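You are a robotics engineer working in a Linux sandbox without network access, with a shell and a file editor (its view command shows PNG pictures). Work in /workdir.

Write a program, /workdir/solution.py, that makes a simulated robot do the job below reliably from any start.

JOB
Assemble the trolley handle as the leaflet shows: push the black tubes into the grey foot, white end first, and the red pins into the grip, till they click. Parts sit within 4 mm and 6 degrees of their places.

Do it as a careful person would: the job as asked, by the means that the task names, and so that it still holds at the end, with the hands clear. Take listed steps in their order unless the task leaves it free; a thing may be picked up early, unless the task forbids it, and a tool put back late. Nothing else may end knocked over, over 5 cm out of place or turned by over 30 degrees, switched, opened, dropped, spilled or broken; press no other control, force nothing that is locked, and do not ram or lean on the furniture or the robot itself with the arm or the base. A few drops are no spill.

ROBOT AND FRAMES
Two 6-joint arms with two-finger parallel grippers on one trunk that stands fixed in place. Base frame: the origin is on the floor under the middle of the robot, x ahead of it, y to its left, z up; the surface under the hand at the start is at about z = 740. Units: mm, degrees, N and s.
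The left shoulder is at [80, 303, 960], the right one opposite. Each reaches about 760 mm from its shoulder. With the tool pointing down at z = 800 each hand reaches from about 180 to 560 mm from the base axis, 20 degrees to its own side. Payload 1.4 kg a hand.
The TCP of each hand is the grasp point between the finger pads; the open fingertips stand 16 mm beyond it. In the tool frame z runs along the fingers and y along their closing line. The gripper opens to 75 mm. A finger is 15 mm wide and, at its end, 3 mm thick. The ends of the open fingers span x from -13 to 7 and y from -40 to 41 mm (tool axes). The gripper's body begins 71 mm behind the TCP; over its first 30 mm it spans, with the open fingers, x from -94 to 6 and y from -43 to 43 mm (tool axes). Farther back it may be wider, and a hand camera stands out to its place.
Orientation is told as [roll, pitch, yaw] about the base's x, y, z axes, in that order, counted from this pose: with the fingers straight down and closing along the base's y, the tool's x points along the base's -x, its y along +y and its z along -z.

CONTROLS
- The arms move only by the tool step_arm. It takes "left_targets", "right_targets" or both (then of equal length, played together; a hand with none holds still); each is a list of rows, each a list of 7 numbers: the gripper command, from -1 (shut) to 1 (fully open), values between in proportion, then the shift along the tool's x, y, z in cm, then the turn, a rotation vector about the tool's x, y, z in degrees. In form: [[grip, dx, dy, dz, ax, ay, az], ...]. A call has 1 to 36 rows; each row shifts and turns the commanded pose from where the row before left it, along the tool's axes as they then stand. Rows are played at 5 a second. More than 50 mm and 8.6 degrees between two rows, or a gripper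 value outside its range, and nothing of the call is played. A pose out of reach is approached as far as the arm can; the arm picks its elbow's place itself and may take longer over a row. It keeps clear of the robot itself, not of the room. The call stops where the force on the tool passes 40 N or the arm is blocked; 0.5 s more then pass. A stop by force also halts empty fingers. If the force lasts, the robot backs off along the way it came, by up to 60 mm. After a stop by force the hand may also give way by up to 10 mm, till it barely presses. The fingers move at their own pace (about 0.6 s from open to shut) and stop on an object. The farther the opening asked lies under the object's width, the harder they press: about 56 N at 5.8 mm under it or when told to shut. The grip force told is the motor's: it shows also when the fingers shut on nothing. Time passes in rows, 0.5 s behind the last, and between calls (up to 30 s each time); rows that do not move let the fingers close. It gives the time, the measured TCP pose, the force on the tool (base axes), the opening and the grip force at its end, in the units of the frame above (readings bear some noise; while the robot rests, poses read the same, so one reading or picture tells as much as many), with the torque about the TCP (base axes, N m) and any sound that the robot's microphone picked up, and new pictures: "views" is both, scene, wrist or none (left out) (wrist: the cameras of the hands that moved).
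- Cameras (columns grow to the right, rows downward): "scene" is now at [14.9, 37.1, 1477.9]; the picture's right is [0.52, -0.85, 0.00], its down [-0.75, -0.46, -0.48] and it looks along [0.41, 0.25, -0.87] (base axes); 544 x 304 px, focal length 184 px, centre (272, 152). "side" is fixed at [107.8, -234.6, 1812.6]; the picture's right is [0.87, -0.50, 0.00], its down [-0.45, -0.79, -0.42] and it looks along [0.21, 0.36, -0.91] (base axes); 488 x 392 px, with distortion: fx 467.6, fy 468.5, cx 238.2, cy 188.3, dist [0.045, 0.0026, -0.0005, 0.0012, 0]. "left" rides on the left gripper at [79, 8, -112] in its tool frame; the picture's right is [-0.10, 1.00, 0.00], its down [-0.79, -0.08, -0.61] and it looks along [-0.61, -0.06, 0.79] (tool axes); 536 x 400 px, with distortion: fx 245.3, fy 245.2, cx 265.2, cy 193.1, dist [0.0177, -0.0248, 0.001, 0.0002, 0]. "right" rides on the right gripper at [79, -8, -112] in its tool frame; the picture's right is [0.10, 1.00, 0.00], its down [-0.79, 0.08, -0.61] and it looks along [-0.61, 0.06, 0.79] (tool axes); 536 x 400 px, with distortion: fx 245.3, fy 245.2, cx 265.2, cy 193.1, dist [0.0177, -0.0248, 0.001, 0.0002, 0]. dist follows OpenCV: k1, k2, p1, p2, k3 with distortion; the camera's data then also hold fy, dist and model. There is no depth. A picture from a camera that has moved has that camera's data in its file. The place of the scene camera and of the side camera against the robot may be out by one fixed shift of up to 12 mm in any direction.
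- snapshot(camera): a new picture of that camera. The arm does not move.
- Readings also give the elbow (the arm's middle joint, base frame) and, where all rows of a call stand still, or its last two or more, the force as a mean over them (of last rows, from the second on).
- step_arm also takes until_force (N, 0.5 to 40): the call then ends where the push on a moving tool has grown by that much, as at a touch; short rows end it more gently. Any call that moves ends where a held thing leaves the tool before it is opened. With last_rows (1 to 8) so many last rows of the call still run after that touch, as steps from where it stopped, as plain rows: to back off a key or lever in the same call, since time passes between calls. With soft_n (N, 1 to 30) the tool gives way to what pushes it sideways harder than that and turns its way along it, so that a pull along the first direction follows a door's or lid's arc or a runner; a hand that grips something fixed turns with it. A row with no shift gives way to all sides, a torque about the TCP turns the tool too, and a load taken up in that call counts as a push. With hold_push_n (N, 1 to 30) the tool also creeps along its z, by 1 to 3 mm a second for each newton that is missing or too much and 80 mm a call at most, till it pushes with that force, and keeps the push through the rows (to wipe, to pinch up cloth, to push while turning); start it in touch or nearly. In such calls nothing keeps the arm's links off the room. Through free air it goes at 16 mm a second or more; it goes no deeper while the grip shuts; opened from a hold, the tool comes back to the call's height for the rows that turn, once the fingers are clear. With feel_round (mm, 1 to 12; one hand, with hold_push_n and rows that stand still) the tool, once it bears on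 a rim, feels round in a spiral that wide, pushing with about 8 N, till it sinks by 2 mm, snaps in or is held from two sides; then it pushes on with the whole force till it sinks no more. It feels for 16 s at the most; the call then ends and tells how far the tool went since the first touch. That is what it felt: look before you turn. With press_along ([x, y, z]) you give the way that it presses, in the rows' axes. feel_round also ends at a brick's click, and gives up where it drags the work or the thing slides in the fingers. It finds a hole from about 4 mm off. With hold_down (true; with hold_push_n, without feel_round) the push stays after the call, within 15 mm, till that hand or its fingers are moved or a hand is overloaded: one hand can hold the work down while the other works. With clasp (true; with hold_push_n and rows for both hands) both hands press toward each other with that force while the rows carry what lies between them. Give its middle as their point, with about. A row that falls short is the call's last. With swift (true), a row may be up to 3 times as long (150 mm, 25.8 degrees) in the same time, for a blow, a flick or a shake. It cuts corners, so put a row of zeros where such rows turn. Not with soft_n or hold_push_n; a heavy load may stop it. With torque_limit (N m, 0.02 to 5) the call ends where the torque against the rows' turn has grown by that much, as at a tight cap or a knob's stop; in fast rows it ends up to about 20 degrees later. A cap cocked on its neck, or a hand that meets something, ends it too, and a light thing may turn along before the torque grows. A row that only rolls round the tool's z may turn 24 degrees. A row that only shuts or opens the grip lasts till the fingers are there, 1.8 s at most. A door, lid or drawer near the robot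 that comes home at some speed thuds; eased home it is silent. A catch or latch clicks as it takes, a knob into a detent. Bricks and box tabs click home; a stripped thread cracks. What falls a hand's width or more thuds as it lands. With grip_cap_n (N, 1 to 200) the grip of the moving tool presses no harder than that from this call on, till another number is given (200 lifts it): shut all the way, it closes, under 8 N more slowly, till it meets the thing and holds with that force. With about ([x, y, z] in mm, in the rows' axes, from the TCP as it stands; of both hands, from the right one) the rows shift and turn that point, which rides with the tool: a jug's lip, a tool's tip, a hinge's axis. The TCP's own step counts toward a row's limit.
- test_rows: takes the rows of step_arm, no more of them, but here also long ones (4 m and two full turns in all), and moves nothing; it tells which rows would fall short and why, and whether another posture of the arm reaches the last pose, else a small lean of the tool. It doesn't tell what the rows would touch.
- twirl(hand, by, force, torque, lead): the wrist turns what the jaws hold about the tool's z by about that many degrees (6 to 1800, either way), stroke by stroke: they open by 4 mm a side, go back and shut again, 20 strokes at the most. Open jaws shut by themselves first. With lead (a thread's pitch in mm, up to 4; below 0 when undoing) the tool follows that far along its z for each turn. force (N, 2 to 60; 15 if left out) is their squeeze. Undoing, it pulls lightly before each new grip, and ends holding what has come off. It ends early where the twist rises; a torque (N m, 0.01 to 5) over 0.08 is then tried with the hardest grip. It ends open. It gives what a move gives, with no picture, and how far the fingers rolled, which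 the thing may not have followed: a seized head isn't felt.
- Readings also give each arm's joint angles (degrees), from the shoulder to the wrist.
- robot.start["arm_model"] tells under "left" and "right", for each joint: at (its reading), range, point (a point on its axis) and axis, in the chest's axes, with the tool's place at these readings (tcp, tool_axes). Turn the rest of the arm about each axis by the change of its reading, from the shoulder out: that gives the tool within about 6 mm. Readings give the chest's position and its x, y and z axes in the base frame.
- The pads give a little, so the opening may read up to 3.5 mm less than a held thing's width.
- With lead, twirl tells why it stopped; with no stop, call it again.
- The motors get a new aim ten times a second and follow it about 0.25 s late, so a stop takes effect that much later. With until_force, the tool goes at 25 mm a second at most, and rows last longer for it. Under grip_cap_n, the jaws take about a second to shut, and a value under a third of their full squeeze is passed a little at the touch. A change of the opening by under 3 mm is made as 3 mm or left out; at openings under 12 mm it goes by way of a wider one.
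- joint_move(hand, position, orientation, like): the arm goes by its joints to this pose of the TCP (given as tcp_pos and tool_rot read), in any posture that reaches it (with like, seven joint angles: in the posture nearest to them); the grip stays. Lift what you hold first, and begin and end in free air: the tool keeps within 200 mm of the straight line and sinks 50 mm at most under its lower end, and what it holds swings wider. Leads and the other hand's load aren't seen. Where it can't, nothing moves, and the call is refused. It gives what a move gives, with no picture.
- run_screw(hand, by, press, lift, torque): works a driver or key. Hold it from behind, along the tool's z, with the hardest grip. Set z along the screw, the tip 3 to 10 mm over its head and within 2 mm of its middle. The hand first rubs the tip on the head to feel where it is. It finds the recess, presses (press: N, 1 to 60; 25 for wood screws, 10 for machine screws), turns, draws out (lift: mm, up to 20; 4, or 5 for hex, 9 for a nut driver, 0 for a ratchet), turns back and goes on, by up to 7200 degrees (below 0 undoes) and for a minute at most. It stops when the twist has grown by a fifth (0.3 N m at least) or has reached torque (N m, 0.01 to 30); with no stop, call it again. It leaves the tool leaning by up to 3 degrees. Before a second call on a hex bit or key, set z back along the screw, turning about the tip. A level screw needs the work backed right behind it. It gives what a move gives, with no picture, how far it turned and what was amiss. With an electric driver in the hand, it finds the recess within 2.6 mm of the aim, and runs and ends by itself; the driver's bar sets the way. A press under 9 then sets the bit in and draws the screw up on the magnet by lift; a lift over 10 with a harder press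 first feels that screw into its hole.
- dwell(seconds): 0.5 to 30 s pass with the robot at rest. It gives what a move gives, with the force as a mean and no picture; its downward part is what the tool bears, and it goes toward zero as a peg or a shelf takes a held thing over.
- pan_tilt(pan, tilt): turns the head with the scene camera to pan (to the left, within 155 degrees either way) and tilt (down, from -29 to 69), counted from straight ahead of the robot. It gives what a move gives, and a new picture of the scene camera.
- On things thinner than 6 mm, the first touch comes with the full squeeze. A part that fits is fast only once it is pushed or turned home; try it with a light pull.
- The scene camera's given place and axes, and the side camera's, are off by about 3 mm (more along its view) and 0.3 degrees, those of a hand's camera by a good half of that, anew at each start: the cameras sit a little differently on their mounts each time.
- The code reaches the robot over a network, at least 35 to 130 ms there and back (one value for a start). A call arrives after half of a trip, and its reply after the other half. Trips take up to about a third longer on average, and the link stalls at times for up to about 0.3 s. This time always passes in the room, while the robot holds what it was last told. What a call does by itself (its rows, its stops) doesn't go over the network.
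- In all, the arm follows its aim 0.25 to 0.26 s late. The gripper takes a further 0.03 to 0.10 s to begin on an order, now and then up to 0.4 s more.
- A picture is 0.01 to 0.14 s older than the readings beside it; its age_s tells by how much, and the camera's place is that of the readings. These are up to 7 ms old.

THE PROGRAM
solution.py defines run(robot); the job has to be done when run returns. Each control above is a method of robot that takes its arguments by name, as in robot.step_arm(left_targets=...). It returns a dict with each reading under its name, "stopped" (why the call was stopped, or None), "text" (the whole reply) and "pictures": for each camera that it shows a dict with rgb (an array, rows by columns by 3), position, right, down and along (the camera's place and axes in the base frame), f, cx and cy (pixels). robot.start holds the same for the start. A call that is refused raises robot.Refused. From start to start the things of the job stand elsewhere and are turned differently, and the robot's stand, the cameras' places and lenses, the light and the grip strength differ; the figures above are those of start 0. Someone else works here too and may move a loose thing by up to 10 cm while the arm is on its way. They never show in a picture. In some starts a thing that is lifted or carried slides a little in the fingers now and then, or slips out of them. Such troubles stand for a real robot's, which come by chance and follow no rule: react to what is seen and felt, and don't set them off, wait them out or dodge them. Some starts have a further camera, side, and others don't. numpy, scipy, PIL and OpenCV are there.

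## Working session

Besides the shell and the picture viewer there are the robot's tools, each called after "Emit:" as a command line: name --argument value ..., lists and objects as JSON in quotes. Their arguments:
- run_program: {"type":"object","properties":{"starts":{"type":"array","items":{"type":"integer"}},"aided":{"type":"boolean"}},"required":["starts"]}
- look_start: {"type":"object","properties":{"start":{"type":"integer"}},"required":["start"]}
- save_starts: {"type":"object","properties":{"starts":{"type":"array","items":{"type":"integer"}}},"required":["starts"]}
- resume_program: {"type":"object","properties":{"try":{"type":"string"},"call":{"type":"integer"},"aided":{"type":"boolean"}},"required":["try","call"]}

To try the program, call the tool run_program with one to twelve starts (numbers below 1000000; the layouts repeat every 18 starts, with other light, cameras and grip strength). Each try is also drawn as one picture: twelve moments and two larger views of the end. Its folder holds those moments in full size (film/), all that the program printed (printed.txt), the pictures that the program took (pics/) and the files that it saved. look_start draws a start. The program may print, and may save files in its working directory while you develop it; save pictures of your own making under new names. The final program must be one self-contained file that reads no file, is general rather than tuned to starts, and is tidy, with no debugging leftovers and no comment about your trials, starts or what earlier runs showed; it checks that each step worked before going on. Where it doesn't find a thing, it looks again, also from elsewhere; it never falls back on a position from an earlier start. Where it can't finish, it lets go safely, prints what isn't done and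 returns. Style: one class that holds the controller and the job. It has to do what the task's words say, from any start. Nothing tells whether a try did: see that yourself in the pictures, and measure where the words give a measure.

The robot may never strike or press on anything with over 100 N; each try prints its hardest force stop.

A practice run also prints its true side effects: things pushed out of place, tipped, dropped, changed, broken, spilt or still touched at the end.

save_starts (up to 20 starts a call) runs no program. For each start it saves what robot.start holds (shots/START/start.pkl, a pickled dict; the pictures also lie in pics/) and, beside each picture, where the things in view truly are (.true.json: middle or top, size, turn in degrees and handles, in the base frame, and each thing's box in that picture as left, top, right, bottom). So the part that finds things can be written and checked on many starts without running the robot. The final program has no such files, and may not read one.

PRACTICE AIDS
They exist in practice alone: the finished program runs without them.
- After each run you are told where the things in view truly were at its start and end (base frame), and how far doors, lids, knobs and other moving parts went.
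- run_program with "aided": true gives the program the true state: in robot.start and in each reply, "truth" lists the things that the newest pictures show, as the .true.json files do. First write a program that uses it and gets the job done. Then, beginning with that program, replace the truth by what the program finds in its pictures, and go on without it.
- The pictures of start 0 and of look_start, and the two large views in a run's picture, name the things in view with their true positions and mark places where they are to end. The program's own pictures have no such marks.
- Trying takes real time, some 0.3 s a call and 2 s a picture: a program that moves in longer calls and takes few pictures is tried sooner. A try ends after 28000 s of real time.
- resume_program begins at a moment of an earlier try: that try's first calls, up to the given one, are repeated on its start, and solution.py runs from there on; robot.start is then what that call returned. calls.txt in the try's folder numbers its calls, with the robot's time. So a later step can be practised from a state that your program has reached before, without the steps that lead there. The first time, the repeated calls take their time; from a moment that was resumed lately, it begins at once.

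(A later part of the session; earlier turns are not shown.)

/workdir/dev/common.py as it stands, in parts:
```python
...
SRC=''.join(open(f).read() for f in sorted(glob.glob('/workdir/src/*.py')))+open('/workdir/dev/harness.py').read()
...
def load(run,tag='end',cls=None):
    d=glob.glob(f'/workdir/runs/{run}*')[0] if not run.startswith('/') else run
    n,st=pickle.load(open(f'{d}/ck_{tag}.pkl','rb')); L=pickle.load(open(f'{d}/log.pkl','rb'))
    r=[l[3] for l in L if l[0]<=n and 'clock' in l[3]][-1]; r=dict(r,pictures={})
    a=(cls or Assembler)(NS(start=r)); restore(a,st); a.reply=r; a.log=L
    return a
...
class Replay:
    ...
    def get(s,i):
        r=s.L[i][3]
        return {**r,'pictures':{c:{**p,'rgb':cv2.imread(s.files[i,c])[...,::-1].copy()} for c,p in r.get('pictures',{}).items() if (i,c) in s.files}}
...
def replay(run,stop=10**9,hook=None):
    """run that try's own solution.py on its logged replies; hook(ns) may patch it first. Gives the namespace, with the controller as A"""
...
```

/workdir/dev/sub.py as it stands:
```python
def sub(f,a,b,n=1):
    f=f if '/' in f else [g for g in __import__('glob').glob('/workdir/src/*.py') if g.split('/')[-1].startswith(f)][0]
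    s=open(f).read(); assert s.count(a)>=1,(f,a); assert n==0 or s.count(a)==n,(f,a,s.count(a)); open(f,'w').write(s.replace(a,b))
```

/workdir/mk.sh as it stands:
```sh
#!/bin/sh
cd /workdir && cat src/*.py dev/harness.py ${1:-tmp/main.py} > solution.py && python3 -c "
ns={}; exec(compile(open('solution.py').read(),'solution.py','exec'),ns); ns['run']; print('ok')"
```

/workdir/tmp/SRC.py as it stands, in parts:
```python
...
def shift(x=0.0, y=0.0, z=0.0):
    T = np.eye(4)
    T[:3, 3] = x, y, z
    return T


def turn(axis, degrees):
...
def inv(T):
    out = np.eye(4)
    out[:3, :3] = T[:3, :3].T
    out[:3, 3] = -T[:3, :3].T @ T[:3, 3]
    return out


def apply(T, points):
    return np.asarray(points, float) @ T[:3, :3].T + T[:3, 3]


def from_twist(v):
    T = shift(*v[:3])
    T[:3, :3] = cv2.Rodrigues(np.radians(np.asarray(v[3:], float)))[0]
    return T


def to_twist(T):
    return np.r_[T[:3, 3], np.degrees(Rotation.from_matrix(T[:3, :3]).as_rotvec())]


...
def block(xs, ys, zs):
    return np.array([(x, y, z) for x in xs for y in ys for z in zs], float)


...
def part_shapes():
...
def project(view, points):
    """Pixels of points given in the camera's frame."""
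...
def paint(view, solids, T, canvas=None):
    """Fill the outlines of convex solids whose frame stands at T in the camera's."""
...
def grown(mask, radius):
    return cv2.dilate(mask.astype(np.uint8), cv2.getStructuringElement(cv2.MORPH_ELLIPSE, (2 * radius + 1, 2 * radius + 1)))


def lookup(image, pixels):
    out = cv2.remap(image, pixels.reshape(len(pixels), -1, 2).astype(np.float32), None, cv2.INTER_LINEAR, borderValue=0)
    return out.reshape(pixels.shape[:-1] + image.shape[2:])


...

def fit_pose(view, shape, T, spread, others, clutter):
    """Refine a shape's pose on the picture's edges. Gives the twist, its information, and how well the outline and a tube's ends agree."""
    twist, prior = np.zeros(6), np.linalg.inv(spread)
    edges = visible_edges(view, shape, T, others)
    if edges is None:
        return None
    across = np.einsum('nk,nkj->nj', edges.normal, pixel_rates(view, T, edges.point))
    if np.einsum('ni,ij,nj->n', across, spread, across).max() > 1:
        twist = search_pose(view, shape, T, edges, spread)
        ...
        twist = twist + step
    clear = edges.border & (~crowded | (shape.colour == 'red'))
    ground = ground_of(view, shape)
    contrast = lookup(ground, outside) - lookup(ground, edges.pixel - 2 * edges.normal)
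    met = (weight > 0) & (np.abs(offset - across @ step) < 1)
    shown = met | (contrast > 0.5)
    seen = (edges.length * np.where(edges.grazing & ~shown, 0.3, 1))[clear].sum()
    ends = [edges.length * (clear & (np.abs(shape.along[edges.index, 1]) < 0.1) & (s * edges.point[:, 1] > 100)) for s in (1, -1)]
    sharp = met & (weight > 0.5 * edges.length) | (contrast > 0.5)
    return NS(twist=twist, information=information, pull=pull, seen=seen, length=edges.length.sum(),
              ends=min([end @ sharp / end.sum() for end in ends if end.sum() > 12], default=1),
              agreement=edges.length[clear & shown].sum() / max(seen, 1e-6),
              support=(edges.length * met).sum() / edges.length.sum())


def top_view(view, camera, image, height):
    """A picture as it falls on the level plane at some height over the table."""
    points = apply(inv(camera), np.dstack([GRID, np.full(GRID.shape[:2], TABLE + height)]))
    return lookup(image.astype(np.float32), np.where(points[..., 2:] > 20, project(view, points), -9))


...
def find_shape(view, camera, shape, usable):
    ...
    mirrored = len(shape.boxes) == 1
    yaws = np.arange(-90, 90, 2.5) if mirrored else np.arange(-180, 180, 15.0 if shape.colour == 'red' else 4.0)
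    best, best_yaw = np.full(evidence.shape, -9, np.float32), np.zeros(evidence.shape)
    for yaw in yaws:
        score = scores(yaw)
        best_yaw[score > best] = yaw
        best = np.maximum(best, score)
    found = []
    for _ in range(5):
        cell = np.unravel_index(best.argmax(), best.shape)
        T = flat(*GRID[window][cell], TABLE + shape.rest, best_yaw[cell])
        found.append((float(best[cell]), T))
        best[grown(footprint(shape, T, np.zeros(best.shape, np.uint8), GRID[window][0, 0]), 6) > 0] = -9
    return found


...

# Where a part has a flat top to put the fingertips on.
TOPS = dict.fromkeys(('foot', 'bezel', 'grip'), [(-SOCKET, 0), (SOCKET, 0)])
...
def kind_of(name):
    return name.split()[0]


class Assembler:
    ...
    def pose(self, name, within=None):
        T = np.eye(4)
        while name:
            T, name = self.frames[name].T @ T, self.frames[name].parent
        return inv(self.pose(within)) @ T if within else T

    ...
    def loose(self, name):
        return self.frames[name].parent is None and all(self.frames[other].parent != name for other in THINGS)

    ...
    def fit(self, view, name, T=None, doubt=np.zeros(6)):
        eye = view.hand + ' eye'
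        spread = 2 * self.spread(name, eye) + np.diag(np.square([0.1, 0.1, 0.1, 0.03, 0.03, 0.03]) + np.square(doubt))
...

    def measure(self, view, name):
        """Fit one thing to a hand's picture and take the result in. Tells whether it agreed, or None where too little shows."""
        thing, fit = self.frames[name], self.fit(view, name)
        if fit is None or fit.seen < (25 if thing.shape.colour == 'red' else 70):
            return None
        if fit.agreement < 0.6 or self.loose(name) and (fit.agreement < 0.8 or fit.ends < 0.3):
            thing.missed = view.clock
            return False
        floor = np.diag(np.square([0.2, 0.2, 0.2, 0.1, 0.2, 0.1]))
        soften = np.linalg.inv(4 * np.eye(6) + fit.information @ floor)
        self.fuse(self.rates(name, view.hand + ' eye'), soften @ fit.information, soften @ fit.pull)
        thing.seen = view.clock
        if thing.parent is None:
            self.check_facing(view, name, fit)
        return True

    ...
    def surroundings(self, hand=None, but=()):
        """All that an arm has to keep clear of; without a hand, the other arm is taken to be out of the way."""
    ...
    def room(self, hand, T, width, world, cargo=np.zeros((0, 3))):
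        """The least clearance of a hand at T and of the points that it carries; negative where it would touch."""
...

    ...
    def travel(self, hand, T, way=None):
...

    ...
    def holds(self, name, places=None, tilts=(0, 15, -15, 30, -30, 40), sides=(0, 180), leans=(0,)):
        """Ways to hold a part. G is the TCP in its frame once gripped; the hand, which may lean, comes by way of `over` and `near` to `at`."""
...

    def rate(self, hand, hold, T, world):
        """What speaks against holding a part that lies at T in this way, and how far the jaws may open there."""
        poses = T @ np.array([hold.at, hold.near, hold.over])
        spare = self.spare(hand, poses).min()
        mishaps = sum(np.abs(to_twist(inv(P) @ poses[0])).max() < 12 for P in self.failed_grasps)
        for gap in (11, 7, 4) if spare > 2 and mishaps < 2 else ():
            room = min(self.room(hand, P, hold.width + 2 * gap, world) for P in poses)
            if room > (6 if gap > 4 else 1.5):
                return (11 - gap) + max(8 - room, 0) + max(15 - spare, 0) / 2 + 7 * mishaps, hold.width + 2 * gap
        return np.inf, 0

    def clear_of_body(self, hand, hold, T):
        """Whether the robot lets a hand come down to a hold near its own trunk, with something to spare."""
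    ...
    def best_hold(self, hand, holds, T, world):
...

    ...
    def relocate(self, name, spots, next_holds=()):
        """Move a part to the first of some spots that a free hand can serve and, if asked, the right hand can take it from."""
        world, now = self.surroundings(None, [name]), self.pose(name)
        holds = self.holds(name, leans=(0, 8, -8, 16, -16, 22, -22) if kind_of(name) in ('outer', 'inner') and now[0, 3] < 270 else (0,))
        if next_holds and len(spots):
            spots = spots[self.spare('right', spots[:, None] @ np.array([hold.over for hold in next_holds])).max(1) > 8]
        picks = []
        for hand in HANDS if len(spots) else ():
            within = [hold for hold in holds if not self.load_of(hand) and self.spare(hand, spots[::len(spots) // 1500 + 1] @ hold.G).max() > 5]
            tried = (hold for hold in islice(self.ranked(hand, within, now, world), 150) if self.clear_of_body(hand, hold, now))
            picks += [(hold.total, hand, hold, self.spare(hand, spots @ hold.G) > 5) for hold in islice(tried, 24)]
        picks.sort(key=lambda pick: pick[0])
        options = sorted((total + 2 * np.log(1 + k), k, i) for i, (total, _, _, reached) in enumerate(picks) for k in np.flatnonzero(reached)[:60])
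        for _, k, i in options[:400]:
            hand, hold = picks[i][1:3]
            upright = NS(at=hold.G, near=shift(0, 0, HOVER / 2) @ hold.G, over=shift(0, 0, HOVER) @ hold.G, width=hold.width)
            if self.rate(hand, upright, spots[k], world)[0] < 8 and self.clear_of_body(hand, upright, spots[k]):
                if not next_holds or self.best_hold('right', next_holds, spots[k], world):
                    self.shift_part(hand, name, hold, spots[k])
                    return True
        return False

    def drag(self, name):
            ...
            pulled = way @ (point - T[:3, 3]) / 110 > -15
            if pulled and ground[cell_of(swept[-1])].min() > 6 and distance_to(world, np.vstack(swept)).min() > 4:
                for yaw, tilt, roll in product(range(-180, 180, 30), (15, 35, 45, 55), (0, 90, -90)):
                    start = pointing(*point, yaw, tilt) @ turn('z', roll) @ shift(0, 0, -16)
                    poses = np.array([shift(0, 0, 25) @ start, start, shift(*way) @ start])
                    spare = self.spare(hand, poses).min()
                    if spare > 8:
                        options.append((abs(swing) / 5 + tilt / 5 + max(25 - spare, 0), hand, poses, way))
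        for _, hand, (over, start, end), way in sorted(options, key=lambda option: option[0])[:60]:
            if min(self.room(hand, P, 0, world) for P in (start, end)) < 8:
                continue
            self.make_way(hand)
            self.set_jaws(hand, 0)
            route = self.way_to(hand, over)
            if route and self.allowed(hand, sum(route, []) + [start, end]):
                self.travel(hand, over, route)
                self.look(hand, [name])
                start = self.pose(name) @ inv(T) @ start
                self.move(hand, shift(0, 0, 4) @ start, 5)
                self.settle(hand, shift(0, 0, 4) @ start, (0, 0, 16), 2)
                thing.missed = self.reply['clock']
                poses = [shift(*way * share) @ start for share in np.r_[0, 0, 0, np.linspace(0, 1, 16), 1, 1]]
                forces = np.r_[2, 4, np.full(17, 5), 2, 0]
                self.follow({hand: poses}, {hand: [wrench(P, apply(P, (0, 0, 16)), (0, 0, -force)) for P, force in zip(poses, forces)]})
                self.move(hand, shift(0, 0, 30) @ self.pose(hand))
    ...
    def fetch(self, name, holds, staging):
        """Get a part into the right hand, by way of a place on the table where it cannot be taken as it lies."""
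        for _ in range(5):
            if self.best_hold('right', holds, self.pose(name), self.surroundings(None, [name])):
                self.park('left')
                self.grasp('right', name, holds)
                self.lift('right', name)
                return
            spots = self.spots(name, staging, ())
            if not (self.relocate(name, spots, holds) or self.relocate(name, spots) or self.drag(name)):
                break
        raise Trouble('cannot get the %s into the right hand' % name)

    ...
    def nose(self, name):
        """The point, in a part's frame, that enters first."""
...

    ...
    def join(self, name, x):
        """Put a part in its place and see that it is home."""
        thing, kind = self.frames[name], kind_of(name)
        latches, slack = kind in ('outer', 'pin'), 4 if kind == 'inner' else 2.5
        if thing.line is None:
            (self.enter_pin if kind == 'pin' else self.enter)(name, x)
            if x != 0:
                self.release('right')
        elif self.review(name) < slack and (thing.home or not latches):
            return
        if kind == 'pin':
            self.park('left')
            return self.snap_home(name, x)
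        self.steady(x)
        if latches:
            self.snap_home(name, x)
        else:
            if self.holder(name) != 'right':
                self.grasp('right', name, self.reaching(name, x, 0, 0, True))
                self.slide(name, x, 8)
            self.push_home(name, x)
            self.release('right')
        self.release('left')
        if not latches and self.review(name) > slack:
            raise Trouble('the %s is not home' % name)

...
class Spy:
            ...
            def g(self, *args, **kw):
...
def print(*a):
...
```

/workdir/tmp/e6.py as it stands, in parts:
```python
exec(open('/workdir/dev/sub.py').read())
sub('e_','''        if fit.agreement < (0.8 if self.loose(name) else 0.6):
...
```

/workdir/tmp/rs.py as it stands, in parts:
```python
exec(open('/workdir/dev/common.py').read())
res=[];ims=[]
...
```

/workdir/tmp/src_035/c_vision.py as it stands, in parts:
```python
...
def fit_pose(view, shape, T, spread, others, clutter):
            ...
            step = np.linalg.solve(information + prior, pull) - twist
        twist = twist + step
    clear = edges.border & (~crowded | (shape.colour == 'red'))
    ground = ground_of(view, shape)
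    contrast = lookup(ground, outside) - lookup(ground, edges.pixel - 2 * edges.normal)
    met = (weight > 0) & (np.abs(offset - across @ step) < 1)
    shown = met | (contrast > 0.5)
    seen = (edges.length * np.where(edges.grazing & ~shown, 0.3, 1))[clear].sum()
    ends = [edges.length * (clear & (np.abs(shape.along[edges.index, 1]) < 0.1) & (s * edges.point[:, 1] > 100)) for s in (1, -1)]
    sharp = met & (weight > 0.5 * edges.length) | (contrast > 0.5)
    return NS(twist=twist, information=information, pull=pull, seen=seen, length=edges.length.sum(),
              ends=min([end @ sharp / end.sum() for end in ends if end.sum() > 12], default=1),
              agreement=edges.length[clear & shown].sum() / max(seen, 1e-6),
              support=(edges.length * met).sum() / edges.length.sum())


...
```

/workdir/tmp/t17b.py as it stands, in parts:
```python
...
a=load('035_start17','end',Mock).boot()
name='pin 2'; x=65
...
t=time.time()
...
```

View /workdir/tmp/v.png

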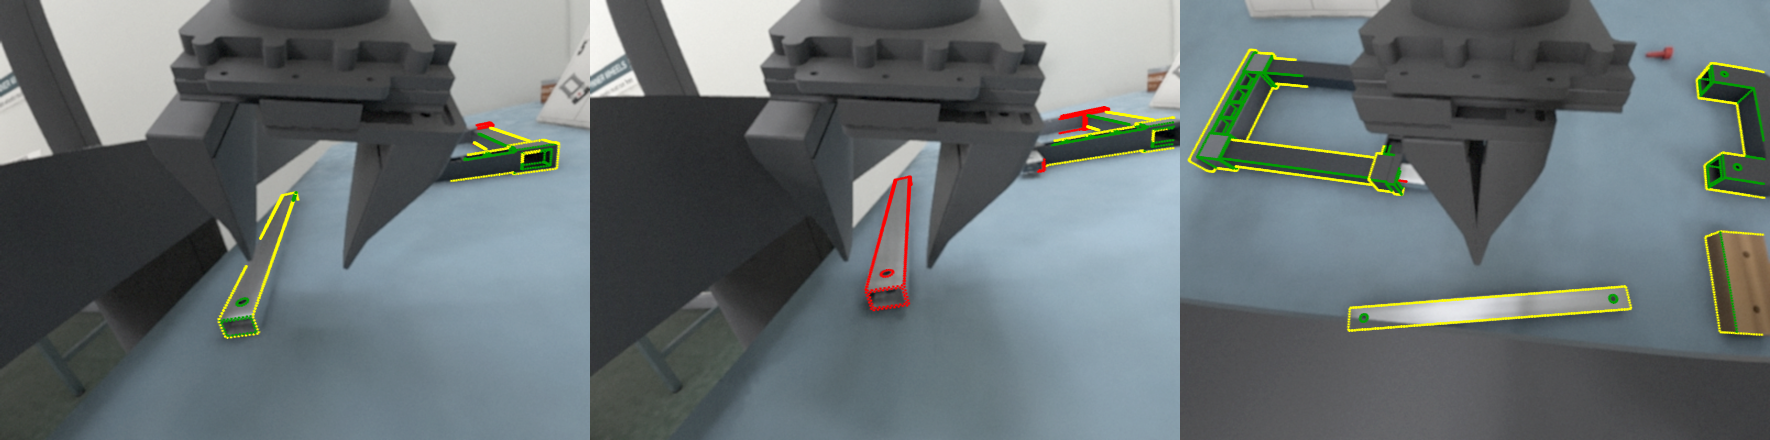

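```bash
cd /workdir && cat > tmp/e1.py <<'E'
exec(open('/workdir/dev/sub.py').read())
sub('c_',"""    sharp = met & (weight > 0.5 * edges.length) | (contrast > 0.5)
""","""    ends, sharp = [end for end in ends if end.sum() > 12], met & (weight > 0.5 * edges.length) | (contrast > 0.5)
""")
sub('c_',"""              ends=min([end @ sharp / end.sum() for end in ends if end.sum() > 12], default=1),
""","""              ends=min([end @ sharp / end.sum() for end in ends if 2 * end.sum() > max(map(np.sum, ends))], default=1),
""")
sub('g_',"""        mishaps = sum(np.abs(to_twist(inv(P) @ poses[0])).max() < 12 for P in self.failed_grasps)
""","""        mishaps = self.mishaps(poses[0])
""")
sub('g_',"""    def rate(self, hand, hold, T, world):
""","""    def mishaps(self, T):
        \"\"\"How often the present step has failed with the tool about here.\"\"\"
        return sum(np.abs(to_twist(inv(P) @ T)).max() < 12 for P in self.failed_grasps)

    def rate(self, hand, hold, T, world):
""")
sub('g_',"""        holds = self.holds(name, leans=(0, 8, -8, 16, -16, 22, -22) if kind_of(name) in ('outer', 'inner') and now[0, 3] < 270 else (0,))
""","""        holds = self.holds(name, leans=LEANS.get(kind_of(name), (0,)) if now[0, 3] < 270 else (0,))
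        lies = [np.eye(4)] + [TIPPED] * (kind_of(name) == 'pin')
""")
sub('g_',"""                if not next_holds or self.best_hold('right', next_holds, spots[k], world):
""","""                if not next_holds or all(self.best_hold('right', next_holds, spots[k] @ lie, world) for lie in lies):
""")
sub('d_',"""# Where a part has a flat top""","""# How far the hand may lean over a tube's flank to keep clear of the trunk, and how a pin lies once it has tipped onto its nose.
LEANS = dict(outer=(0, 8, -8, 16, -16, 22, -22), inner=(0, 8, -8, 15, -15))
TIPPED = shift(0, -6, -7.5) @ turn('x', -13.7) @ shift(0, 6, 7.5)

# Where a part has a flat top""")
sub('g_',"""key=lambda option: option[0])[:60]:
            if min(self.room(hand, P, 0, world) for P in (start, end)) < 8:
                continue
""","""key=lambda option: option[0])[:150]:
            touch = NS(over=over, near=(over + start) / 2, at=start)
            if self.mishaps(start) or min(self.room(hand, P, 0, world) for P in (start, end)) < 8 or not self.clear_of_body(hand, touch, np.eye(4)):
                continue
""")
sub('g_',"""                self.travel(hand, over, route)
""","""                self.failed_grasps.append(start)
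                self.travel(hand, over, route)
""")
sub('h_',"""        for _ in range(5):
            if self.best_hold('right', holds, self.pose(name), self.surroundings(None, [name])):
""","""        keep_out = [apply(self.site, block((-85, 85), (-330, 20), (-13, 13)))] * (kind_of(name) == 'pin')
        for tries in range(5):
            if self.best_hold('right', holds, self.pose(name), self.surroundings(None, [name])):
""")
sub('h_',"""            spots = self.spots(name, staging, ())
""","""            keep_out += [apply(self.pose(name), block((-15, 15), (-15, 15), [0]))] * (tries > 1)
            spots = self.spots(name, staging, keep_out)
""")
E
python3 tmp/e1.py && cat > tmp/t.py <<'E'
exec(open('/workdir/dev/common.py').read())
new=fit_pose
R=[]
def hook(ns):
    ns.update(print=lambda *a:None)
    meas=ns['Assembler'].measure; old=ns['fit_pose']
    def m(a,view,name):
        if a.loose(name) and kind_of(name) in('inner','outer'):
            f=a.fit(view,name)
            if f and f.seen>70 and f.agreement>0.8:
                ns['fit_pose']=new; g=a.fit(view,name); ns['fit_pose']=old
                T=a.pose(name)@from_twist(f.twist); c=[t['centre'] for t in a.reply.get('truth',[]) if t['name'].startswith(name[:5])]
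                d=min([abs((np.array(x)-T[:3,3])@T[:3,1])+abs((np.array(x)-T[:3,3])@T[:3,0])/3 for x in c],default=-1)
                R.append((a.robot.n,name,round(f.ends,2),round(g.ends,2),round(d)))
        return meas(a,view,name)
    ns['Assembler'].measure=m
for run,stop in (('038_start115',1450),('038_start116',330),('038_start118',700)):
    R.clear(); replay(run,stop,hook); print(run,len(R),[tuple(map(lambda v:v if isinstance(v,str) else float(v),r)) for r in R if min(r[2:4])<0.4 or r[4]>25])
E
time python3 tmp/t.py
```

```text
038_start115 76 [(107.0, 'inner 2', 0.37, 0.37, 9.0), (751.0, 'inner 2', 0.13, 0.13, 8.0), (751.0, 'inner 2', 0.13, 0.13, 8.0), (757.0, 'inner 2', 0.33, 0.33, 8.0), (972.0, 'inner 2', 0.13, 0.13, 8.0), (978.0, 'inner 2', 0.33, 0.33, 8.0), (1192.0, 'inner 2', 0.2, 0.2, 8.0), (1415.0, 'inner 2', 0.27, 0.27, 8.0), (1415.0, 'inner 2', 0.35, 0.35, 6.0)]
038_start116 97 [(24.0, 'inner 1', 0.0, 0.0, 10.0), (24.0, 'inner 1', 0.0, 0.0, 10.0), (165.0, 'inner 2', 0.18, 0.18, 7.0), (181.0, 'outer 2', 1.0, 1.0, 34.0), (181.0, 'inner 2', 0.0, 0.0, 18.0), (187.0, 'outer 2', 0.0, 0.0, 22.0), (190.0, 'inner 2', 0.0, 0.0, 17.0), (292.0, 'inner 1', 0.25, 0.25, 7.0)]
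038_start118 66 [(42.0, 'inner 2', 0.31, 0.31, 2.0), (196.0, 'inner 2', 0.16, 0.16, 3.0), (202.0, 'outer 2', 0.18, 0.18, 3.0), (378.0, 'inner 2', 0.35, 0.35, 3.0), (398.0, 'inner 2', 0.21, 0.21, 3.0), (400.0, 'inner 2', 0.34, 0.34, 3.0), (410.0, 'inner 2', 0.34, 0.34, 3.0), (443.0, 'inner 2', 0.3, 0.3, 3.0)]
real	3m54.522s
user	3m54.734s
sys	0m2.372s
```

```bash
cd /workdir && cat > tmp/t.py <<'E'
exec(open('/workdir/dev/common.py').read())
R=[]; run,stop=sys.argv[1],int(sys.argv[2])
def hook(ns):
    ns.update(print=lambda *a:None)
    meas=ns['Assembler'].measure; old=ns['fit_pose']; last={}
    def fp(*args):
        last['args']=args; last['f']=old(*args); return last['f']
    ns['fit_pose']=fp
    def m(a,view,name):
        last.clear(); loose=a.loose(name); r=meas(a,view,name)
        if loose and kind_of(name) in('inner','outer'):
            f=last['f']
            if f and f.seen>70 and f.agreement>0.8 and (f.ends<0.4 or len(R)<25 and a.robot.n%3==0):
                v,sh,T,spread,others,clutter=last['args']; v=NS(**{k:x for k,x in vars(v).items() if k!='maps'},maps={})
                P=a.pose(name); c=[t['centre'] for t in a.reply.get('truth',[]) if t['name'].startswith(name[:5])]
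                d=min([np.linalg.norm((np.array(x)-P[:3,3])) for x in c],default=-1)
                R.append((run,a.robot.n,name,f.ends,d,(v,kind_of(name),T@from_twist(f.twist),spread,others,clutter)))
        return r
    ns['Assembler'].measure=m
replay(run,stop,hook); pickle.dump(R,open(f'/tmp/ends_{run}.pkl','wb')); print(len(R))
E
(python3 tmp/t.py 038_start115 1450 & python3 tmp/t.py 038_start116 330; python3 tmp/t.py 038_start118 450; wait); ls -la /tmp/ends*
```

```text
30
23
33
-rw-r--r-- 1 agent agent 191966879 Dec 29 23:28 /tmp/ends_038_start115.pkl
-rw-r--r-- 1 agent agent 156119844 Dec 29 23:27 /tmp/ends_038_start116.pkl
-rw-r--r-- 1 agent agent 172192878 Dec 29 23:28 /tmp/ends_038_start118.pkl
```

```bash
cd /workdir && cat > tmp/t.py <<'E'
exec(open('/workdir/dev/common.py').read())
import inspect
shapes=part_shapes()
src=SRC[SRC.index('def fit_pose'):SRC.index('def top_view')].replace('    return NS(twist=twist,','    return NS(L=dict(locals()),twist=twist,'); exec(src)
def scores(f):
    L=NS(**f.L); e=L.edges; out=[f.ends]
    cross=(np.abs(L.shape.along[e.index,1])<0.5)
    for variant in range(3):
        per=[]
        for s in (1,-1):
            at=cross&(s*e.point[:,1]>100)
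            groups={0:[at&L.clear,at&~e.border],1:[at&(L.clear|~e.border)&((L.weight>0)|L.clear)],2:[at&L.clear,at&~e.border&L.shape.drawn[e.index]]}[variant]
            good=L.met&(L.weight>(0.5,0.25,0.25)[variant]*e.length)|(L.contrast>0.5)&e.border
            r=[(e.length*g)@good/(e.length*g).sum() for g in groups if (e.length*g).sum()>12]
            if r and (e.length*(at&L.clear)).sum()>12: per.append(((e.length*at).sum(),max(r)))
        out.append(min([r for n,r in per if 2*n>max(per)[0]],default=1))
    return out
P,N=[],[]
for fn in sorted(glob.glob('/tmp/ends_*.pkl')):
    for run,n,name,e0,d,(v,k,T,spread,others,clutter) in pickle.load(open(fn,'rb')):
        tight=np.diag(np.square([0.3,1,0.3,0.1,0.1,0.1]))
        f=fit_pose(v,shapes[k],T,tight,others,clutter)
        if not f: continue
        s=scores(f)
        if min(s)<0.35: print(run[-3:],n,name,round(d),np.round(s,2).tolist())
        if d<15: P.append(s)
        for dy in (-50,-20,20,50) if d<15 else ():
            g=fit_pose(v,shapes[k],T@shift(0,dy,0),tight,others,clutter)
            if g and g.agreement>0.8 and g.seen>70: N.append(scores(g))
P,N=np.array(P),np.array(N)
for t in (0.1,0.2,0.3,0.4): print(t,'false rej',(P<t).sum(0),'of',len(P),'false acc',((N>=t)&(N<1)).sum(0),(N==1).sum(0),'of',len(N))
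E
python3 tmp/t.py
```

```text
115 751 inner 2 11 [0.13, 0.13, 0.27, 0.19]
115 751 inner 2 11 [0.13, 0.13, 0.32, 0.24]
115 757 inner 2 11 [0.33, 0.33, 0.47, 0.33]
115 972 inner 2 11 [0.13, 0.13, 0.28, 0.18]
115 978 inner 2 11 [0.33, 0.33, 0.47, 0.33]
115 1192 inner 2 11 [0.2, 0.23, 0.55, 0.2]
115 1415 inner 2 12 [0.27, 0.27, 0.56, 0.31]
115 1415 inner 2 10 [0.35, 0.35, 0.5, 0.35]
116 24 inner 1 7 [0.0, 0.0, 0.44, 0.48]
116 24 inner 1 4 [0.0, 0.0, 0.6, 0.56]
116 165 inner 2 6 [0.15, 0.15, 0.61, 0.56]
116 181 inner 2 18 [0.0, 0.0, 0.0, 0.0]
116 187 outer 2 34 [0.0, 0.0, 0.0, 0.0]
116 190 inner 2 18 [0.0, 0.0, 0.25, 0.26]
116 292 inner 1 6 [0.32, 0.32, 0.42, 0.36]
118 42 inner 2 4 [0.31, 0.31, 0.77, 0.75]
118 196 inner 2 3 [0.0, 0.0, 0.47, 0.35]
118 202 outer 2 3 [0.18, 0.18, 0.84, 0.83]
118 378 inner 2 3 [0.35, 0.35, 0.72, 0.72]
118 398 inner 2 3 [0.21, 0.21, 0.34, 0.34]
118 443 inner 2 3 [0.3, 0.3, 0.76, 0.72]
0.1 false rej [3 3 0 0] of 83 false acc [67 73 87 83] [26 26 26 26] of 192
0.2 false rej [9 8 0 3] of 83 false acc [30 34 47 46] [26 26 26 26] of 192
0.3 false rej [12 12  2  4] of 83 false acc [11 13 21 23] [26 26 26 26] of 192
0.4 false rej [19 19  4 11] of 83 false acc [ 4  6 10 13] [26 26 26 26] of 192
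```

```bash
cd /workdir && cat > tmp/t.py <<'E'
exec(open('/workdir/dev/common.py').read())
shapes=part_shapes()
def ends(view,shape,T,clutter):
    half,rest=shape.boxes[0][3],shape.rest
    own=paint(view,shape.bulk.solids,T); free=(clutter==0).astype(np.float32); out=[]
    for s in (1,-1):
        on=project(view,apply(T,block((-5,0,5),s*(half-np.arange(5,16,2.0)),[rest])))
        off=project(view,apply(T,block((-5,0,5),s*(half+np.arange(7,18,2.0)),[rest,-rest])))
        a=lookup(free,on)>0.9; b=lookup(free*(grown(own,1)==0),off)>0.9
        out.append((np.median(lookup(view.mat,on)[a]) if a.sum()>8 else 0, np.median(lookup(view.warmth,off)[b]) if b.sum()>8 else 0, np.median(lookup(view.mat,off)[b]) if b.sum()>8 else 1))
    o=np.array(out); return [o[:,0].max(),o[:,1].max(),o[:,2].min()]
P,N=[],[]
for fn in sorted(glob.glob('/tmp/ends_*.pkl')):
    for run,n,name,e0,d,(v,k,T,spread,others,clutter) in pickle.load(open(fn,'rb')):
        s=ends(v,shapes[k],T,clutter)
        if s[0]>0.5 or s[1]>0.4 or d>15: print(run[-3:],n,name,round(d),np.round(s,2).tolist())
        if d<15:
            P.append(s)
            for dy in (-50,-20,20,50): N.append(ends(v,shapes[k],T@shift(0,dy,0),clutter))
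P,N=np.array(P),np.array(N)
for a,b in ((0.7,9),(0.9,9),(9,0.5),(9,0.7),(0.9,0.5),(0.9,0.7),(0.7,0.6)): print(a,b,'false rej',((P[:,0]>a)|(P[:,1]>b)).sum(),len(P),'false acc',((N[:,0]<=a)&(N[:,1]<=b)).sum(),len(N))
E
python3 tmp/t.py
```

```text
115 107 inner 2 12 [0.0, 0.76, 0.0]
115 117 inner 2 12 [0.0, 1.1, 0.0]
115 120 inner 2 12 [0.0, 1.11, 0.0]
115 126 inner 2 12 [0.0, 1.1, 0.0]
115 757 inner 2 11 [0.0, 0.6800000071525574, 0.0]
115 978 inner 2 11 [0.0, 0.6499999761581421, 0.0]
115 1192 inner 2 11 [0.0, 0.85, 0.0]
116 181 inner 2 18 [0.0, 1.04, 0.0]
116 187 outer 2 34 [1.0, 0.6700000166893005, 0.0]
116 190 inner 2 18 [0.0, 0.5600000023841858, 0.019999999552965164]
118 398 inner 2 3 [0.0, 0.76, 0.0]
118 400 inner 2 3 [0.0, 0.74, 0.0]
0.7 9 false rej 0 83 false acc 210 332
0.9 9 false rej 0 83 false acc 212 332
9 0.5 false rej 9 83 false acc 129 332
9 0.7 false rej 7 83 false acc 179 332
0.9 0.5 false rej 9 83 false acc 65 332
0.9 0.7 false rej 7 83 false acc 91 332
0.7 0.6 false rej 9 83 false acc 78 332
```

```bash
cd /workdir && cat > tmp/t.py <<'E'
exec(open('/workdir/dev/common.py').read())
shapes=part_shapes()
src=SRC[SRC.index('def fit_pose'):SRC.index('def top_view')].replace('    return NS(twist=twist,','    return NS(L=dict(locals()),twist=twist,'); exec(src)
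def scores(f):
    L=NS(**f.L); e=L.edges
    cross=(np.abs(L.shape.along[e.index,1])<0.5); half=L.shape.boxes[0][3]
    good=L.met&(L.weight>0.25*e.length)|(L.contrast>0.5)&e.border
    out=[]
    for pick in (cross&(L.clear|~e.border&(L.weight>0)), ~cross&L.clear):
        zones=[e.length*(pick&(s*e.point[:,1]>half-19)) for s in (1,-1)]
        out.append(min([z@good/z.sum() for z in zones if z.sum()>12],default=1.01))
    return out
P,N=[],[]
for fn in sorted(glob.glob('/tmp/ends_*.pkl')):
    for run,n,name,e0,d,(v,k,T,spread,others,clutter) in pickle.load(open(fn,'rb')):
        tight=np.diag(np.square([0.3,1,0.3,0.1,0.1,0.1]))
        f=fit_pose(v,shapes[k],T,tight,others,clutter)
        if not f: continue
        s=scores(f)
        if min(s)<0.4: print(run[-3:],n,name,round(d),np.round(s,2).tolist())
        if d<15: P.append(s)
        for dy in (-50,-20,20,50) if d<15 else ():
            g=fit_pose(v,shapes[k],T@shift(0,dy,0),tight,others,clutter)
            if g and g.agreement>0.8 and g.seen>70: N.append(scores(g))
P,N=np.array(P),np.array(N); print(len(P),len(N),(N>1).all(1).sum())
for t in (0.2,0.25,0.3):
  for u in (0,0.3,0.4,0.5): print(t,u,'false rej',(P<(t,u)).any(1).sum(),'false acc',(N>=(t,u)).all(1).sum())
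E
python3 tmp/t.py
```

```text
115 751 inner 2 11 [0.27, 1.0]
115 751 inner 2 11 [0.32, 1.0]
115 972 inner 2 11 [0.28, 1.0]
116 181 inner 2 18 [0.0, 0.43]
116 187 outer 2 34 [0.0, 0.06]
116 190 inner 2 18 [0.25, 0.72]
118 398 inner 2 3 [0.34, 0.91]
83 192 14
0.2 0 false rej 0 false acc 65
0.2 0.3 false rej 0 false acc 56
0.2 0.4 false rej 0 false acc 53
0.2 0.5 false rej 2 false acc 51
0.25 0 false rej 0 false acc 56
0.25 0.3 false rej 0 false acc 49
0.25 0.4 false rej 0 false acc 47
0.25 0.5 false rej 2 false acc 45
0.3 0 false rej 2 false acc 41
0.3 0.3 false rej 2 false acc 34
0.3 0.4 false rej 2 false acc 32
0.3 0.5 false rej 4 false acc 30
```

```bash
cd /workdir && cat > tmp/e1.py <<'E'
exec(open('/workdir/dev/sub.py').read())
s=open('/workdir/src/c_vision.py').read()
i=s.index("    ends = [edges.length * (clear & (np.abs(shape.along"); j=s.index("              agreement=edges.length[clear")
s=s[:i]+"""    lengthwise = np.abs(shape.along[edges.index, 1]) > 0.5
    ends = [edges.length * (kind & (s * edges.point[:, 1] > max(shape.boxes[0][3] - 19, 90))) for s in (1, -1)
            for kind in (lengthwise & clear, ~lengthwise & (clear | ~edges.border & (weight > 0)))]
    sharp = met & (weight > 0.25 * edges.length) | edges.border & (contrast > 0.5)
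    return NS(twist=twist, information=information, pull=pull, seen=seen, length=edges.length.sum(),
              ends=min([end @ sharp / end.sum() for end in ends if end.sum() > 12], default=1),
"""+s[j:]
open('/workdir/src/c_vision.py','w').write(s)
sub('e_',"fit.ends < 0.3","fit.ends < 0.25")
E
python3 tmp/e1.py; rm /tmp/ends_*; ./mk.sh; ./nt.sh 038_start114 900 200 | sed -n '/join bezel/,/CK 2bezel/p' | head -50
```

```text
ok
[264 443s] join bezel 0
[264 443s] fetch bezel
[264 443s] shift_part left bezel
[266 449s] grasp left bezel
[281 473s] release left
[287 484s] grasp right bezel
[299 502s] grasp left foot
[308 517s] engage bezel 0
     true [   4. -251.    6.] yaw 0.0 0.0 z [746.0, 772.0] [740.0, 766.0] est [   2.2 -251.5    5.9] sd [0.41, 0.39, 0.4, 0.31, 0.24, 0.17]
     true [   1. -240.    3.] yaw 0.0 0.0 z [742.0, 769.0] [740.0, 766.0] est [  -0.6 -241.1    2.3] sd [0.39, 0.52, 0.39, 0.29, 0.24, 0.16]
     true [   1. -239.    2.] yaw 0.0 0.0 z [742.0, 769.0] [740.0, 766.0] est [  -0.1 -241.5    2.2] sd [0.38, 0.55, 0.38, 0.28, 0.24, 0.16]
     true [   1. -239.    4.] yaw 0.0 0.0 z [744.0, 771.0] [740.0, 766.0] est [   0.1 -241.8    4.2] sd [0.38, 0.58, 0.38, 0.27, 0.24, 0.16]
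shove 16 0 [330] off [ 0.3 18.9  0.1] rot [-0.5  0.2  0.1] FR [-3.3, -3.4, 1.4] FL [-2.5, 0.1, 17.2] w 35.3 25.2
shove 11 0.3 [331] off [-0.4 11.2  0.3] rot [-0.3  0.   0.2] FR [-1.6, -1.1, 2.2] FL [-2.9, 0.4, 16.0] w 35.3 25.2
shove 5 0.8 [332] off [0.9 3.9 1.1] rot [-0.1 -0.2  0.1] FR [-0.7, 1.5, 1.5] FL [-0.8, 0.6, 15.3] w 35.3 25.2
     true [   2. -221.    0.] yaw 0.0 0.0 z [740.0, 767.0] [740.0, 766.0] est [   0.4 -221.3    0.2] sd [0.39, 0.55, 0.4, 0.31, 0.26, 0.17]
[333 548s] slide bezel 0 2
[333 548s] push_home bezel 0
shove 0 4 [334] off [ 1.1  2.5 -0.2] rot [ 0.  -0.1 -0.1] FR [-2.2, -1.5, 2.5] FL [-0.9, -0.5, 18.8] w 35.3 25.2
shove 0 7 [335] off [0.5 0.9 0.2] rot [-0.7  0.2  0.2] FR [-4.7, -2.8, 0.2] FL [-3.6, 2.7, 16.8] w 35.3 25.2
shove -1 9 [336] off [ 1.5 -0.2  0.4] rot [-0.4  0.1  0.1] FR [-1.6, -1.4, 1.5] FL [-0.9, 0.4, 18.0] w 35.3 25.2
shove -2 11 [337] off [1.  0.5 0.1] rot [-0.5  0.2  0.1] FR [-3.8, -2.5, -0.2] FL [0.7, -1.0, 15.2] w 35.3 25.2
[337 559s] release right
[340 564s] release left
review bezel 2.5
     true [   2. -218.    0.] yaw 0.0 0.0 z [740.0, 766.0] [740.0, 766.0] est [   0.  -220.6    0.1] sd [0.24, 0.9, 0.26, 0.14, 0.22, 0.12]
PRINT Trouble: the bezel is not home
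   at Trouble attempt:1914 > fit_next:1933 > join:1903
[346 573s] recover
[346 573s] search
[346 573s] join bezel 0
review bezel 2.4
     true [   2. -218.    0.] yaw 0.0 0.0 z [740.0, 766.0] [740.0, 766.0] est [   0.  -220.5    0.2] sd [0.21, 0.85, 0.25, 0.13, 0.19, 0.1]
CK 2bezel call 349 t 575.4
[679 1150s] join bezel 0
review bezel 1.7
     true [  -0.8 -220.     0. ] yaw 1.0 1.0 z [740.0, 766.0] [740.0, 766.0] est [  -0.  -219.8    0.1] sd [0.09, 0.31, 0.1, 0.07, 0.05, 0.04]
[682 1154s] join grip 0
review grip 0.4
     true [  -1. -284.    0.] yaw -89.0 1.0 z [740.0, 766.0] [740.0, 766.0] est [   0.1 -282.6    0.2] sd [0.12, 0.42, 0.12, 0.05, 0.06, 0.05]
[685 1158s] join pin 1 -65.0
review pin 1 -0.3
     true [ -65.5 -257.9    6. ] yaw 133.0 1.0 z [744.0, 775.0] [740.0, 766.0] est [ -65.  -258.5    5.9] sd [0.17, 1.21, 0.17, 0.1, 0.1, 0.1]
[688 1161s] join pin 2 65.0
review pin 2 -0.2
     true [  64.5 -258.2    7. ] yaw -64.0 1.0 z [744.0, 775.0] [740.0, 766.0] est [  64.9 -258.3    6.1] sd [0.15, 0.81, 0.15, 0.1, 0.1, 0.1]
CK inspect call 691 t 1164.5
PRINT DONE
cpu 77
CK end call 693 t 1170.9
```

```bash
cd /workdir && cat > tmp/e1.py <<'E'
exec(open('/workdir/dev/sub.py').read())
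sub('h_',"4 if kind == 'inner' else 2.5","dict(inner=4, bezel=3.3).get(kind, 2.5)")
E
python3 tmp/e1.py; ./mk.sh
```

```text
ok
```

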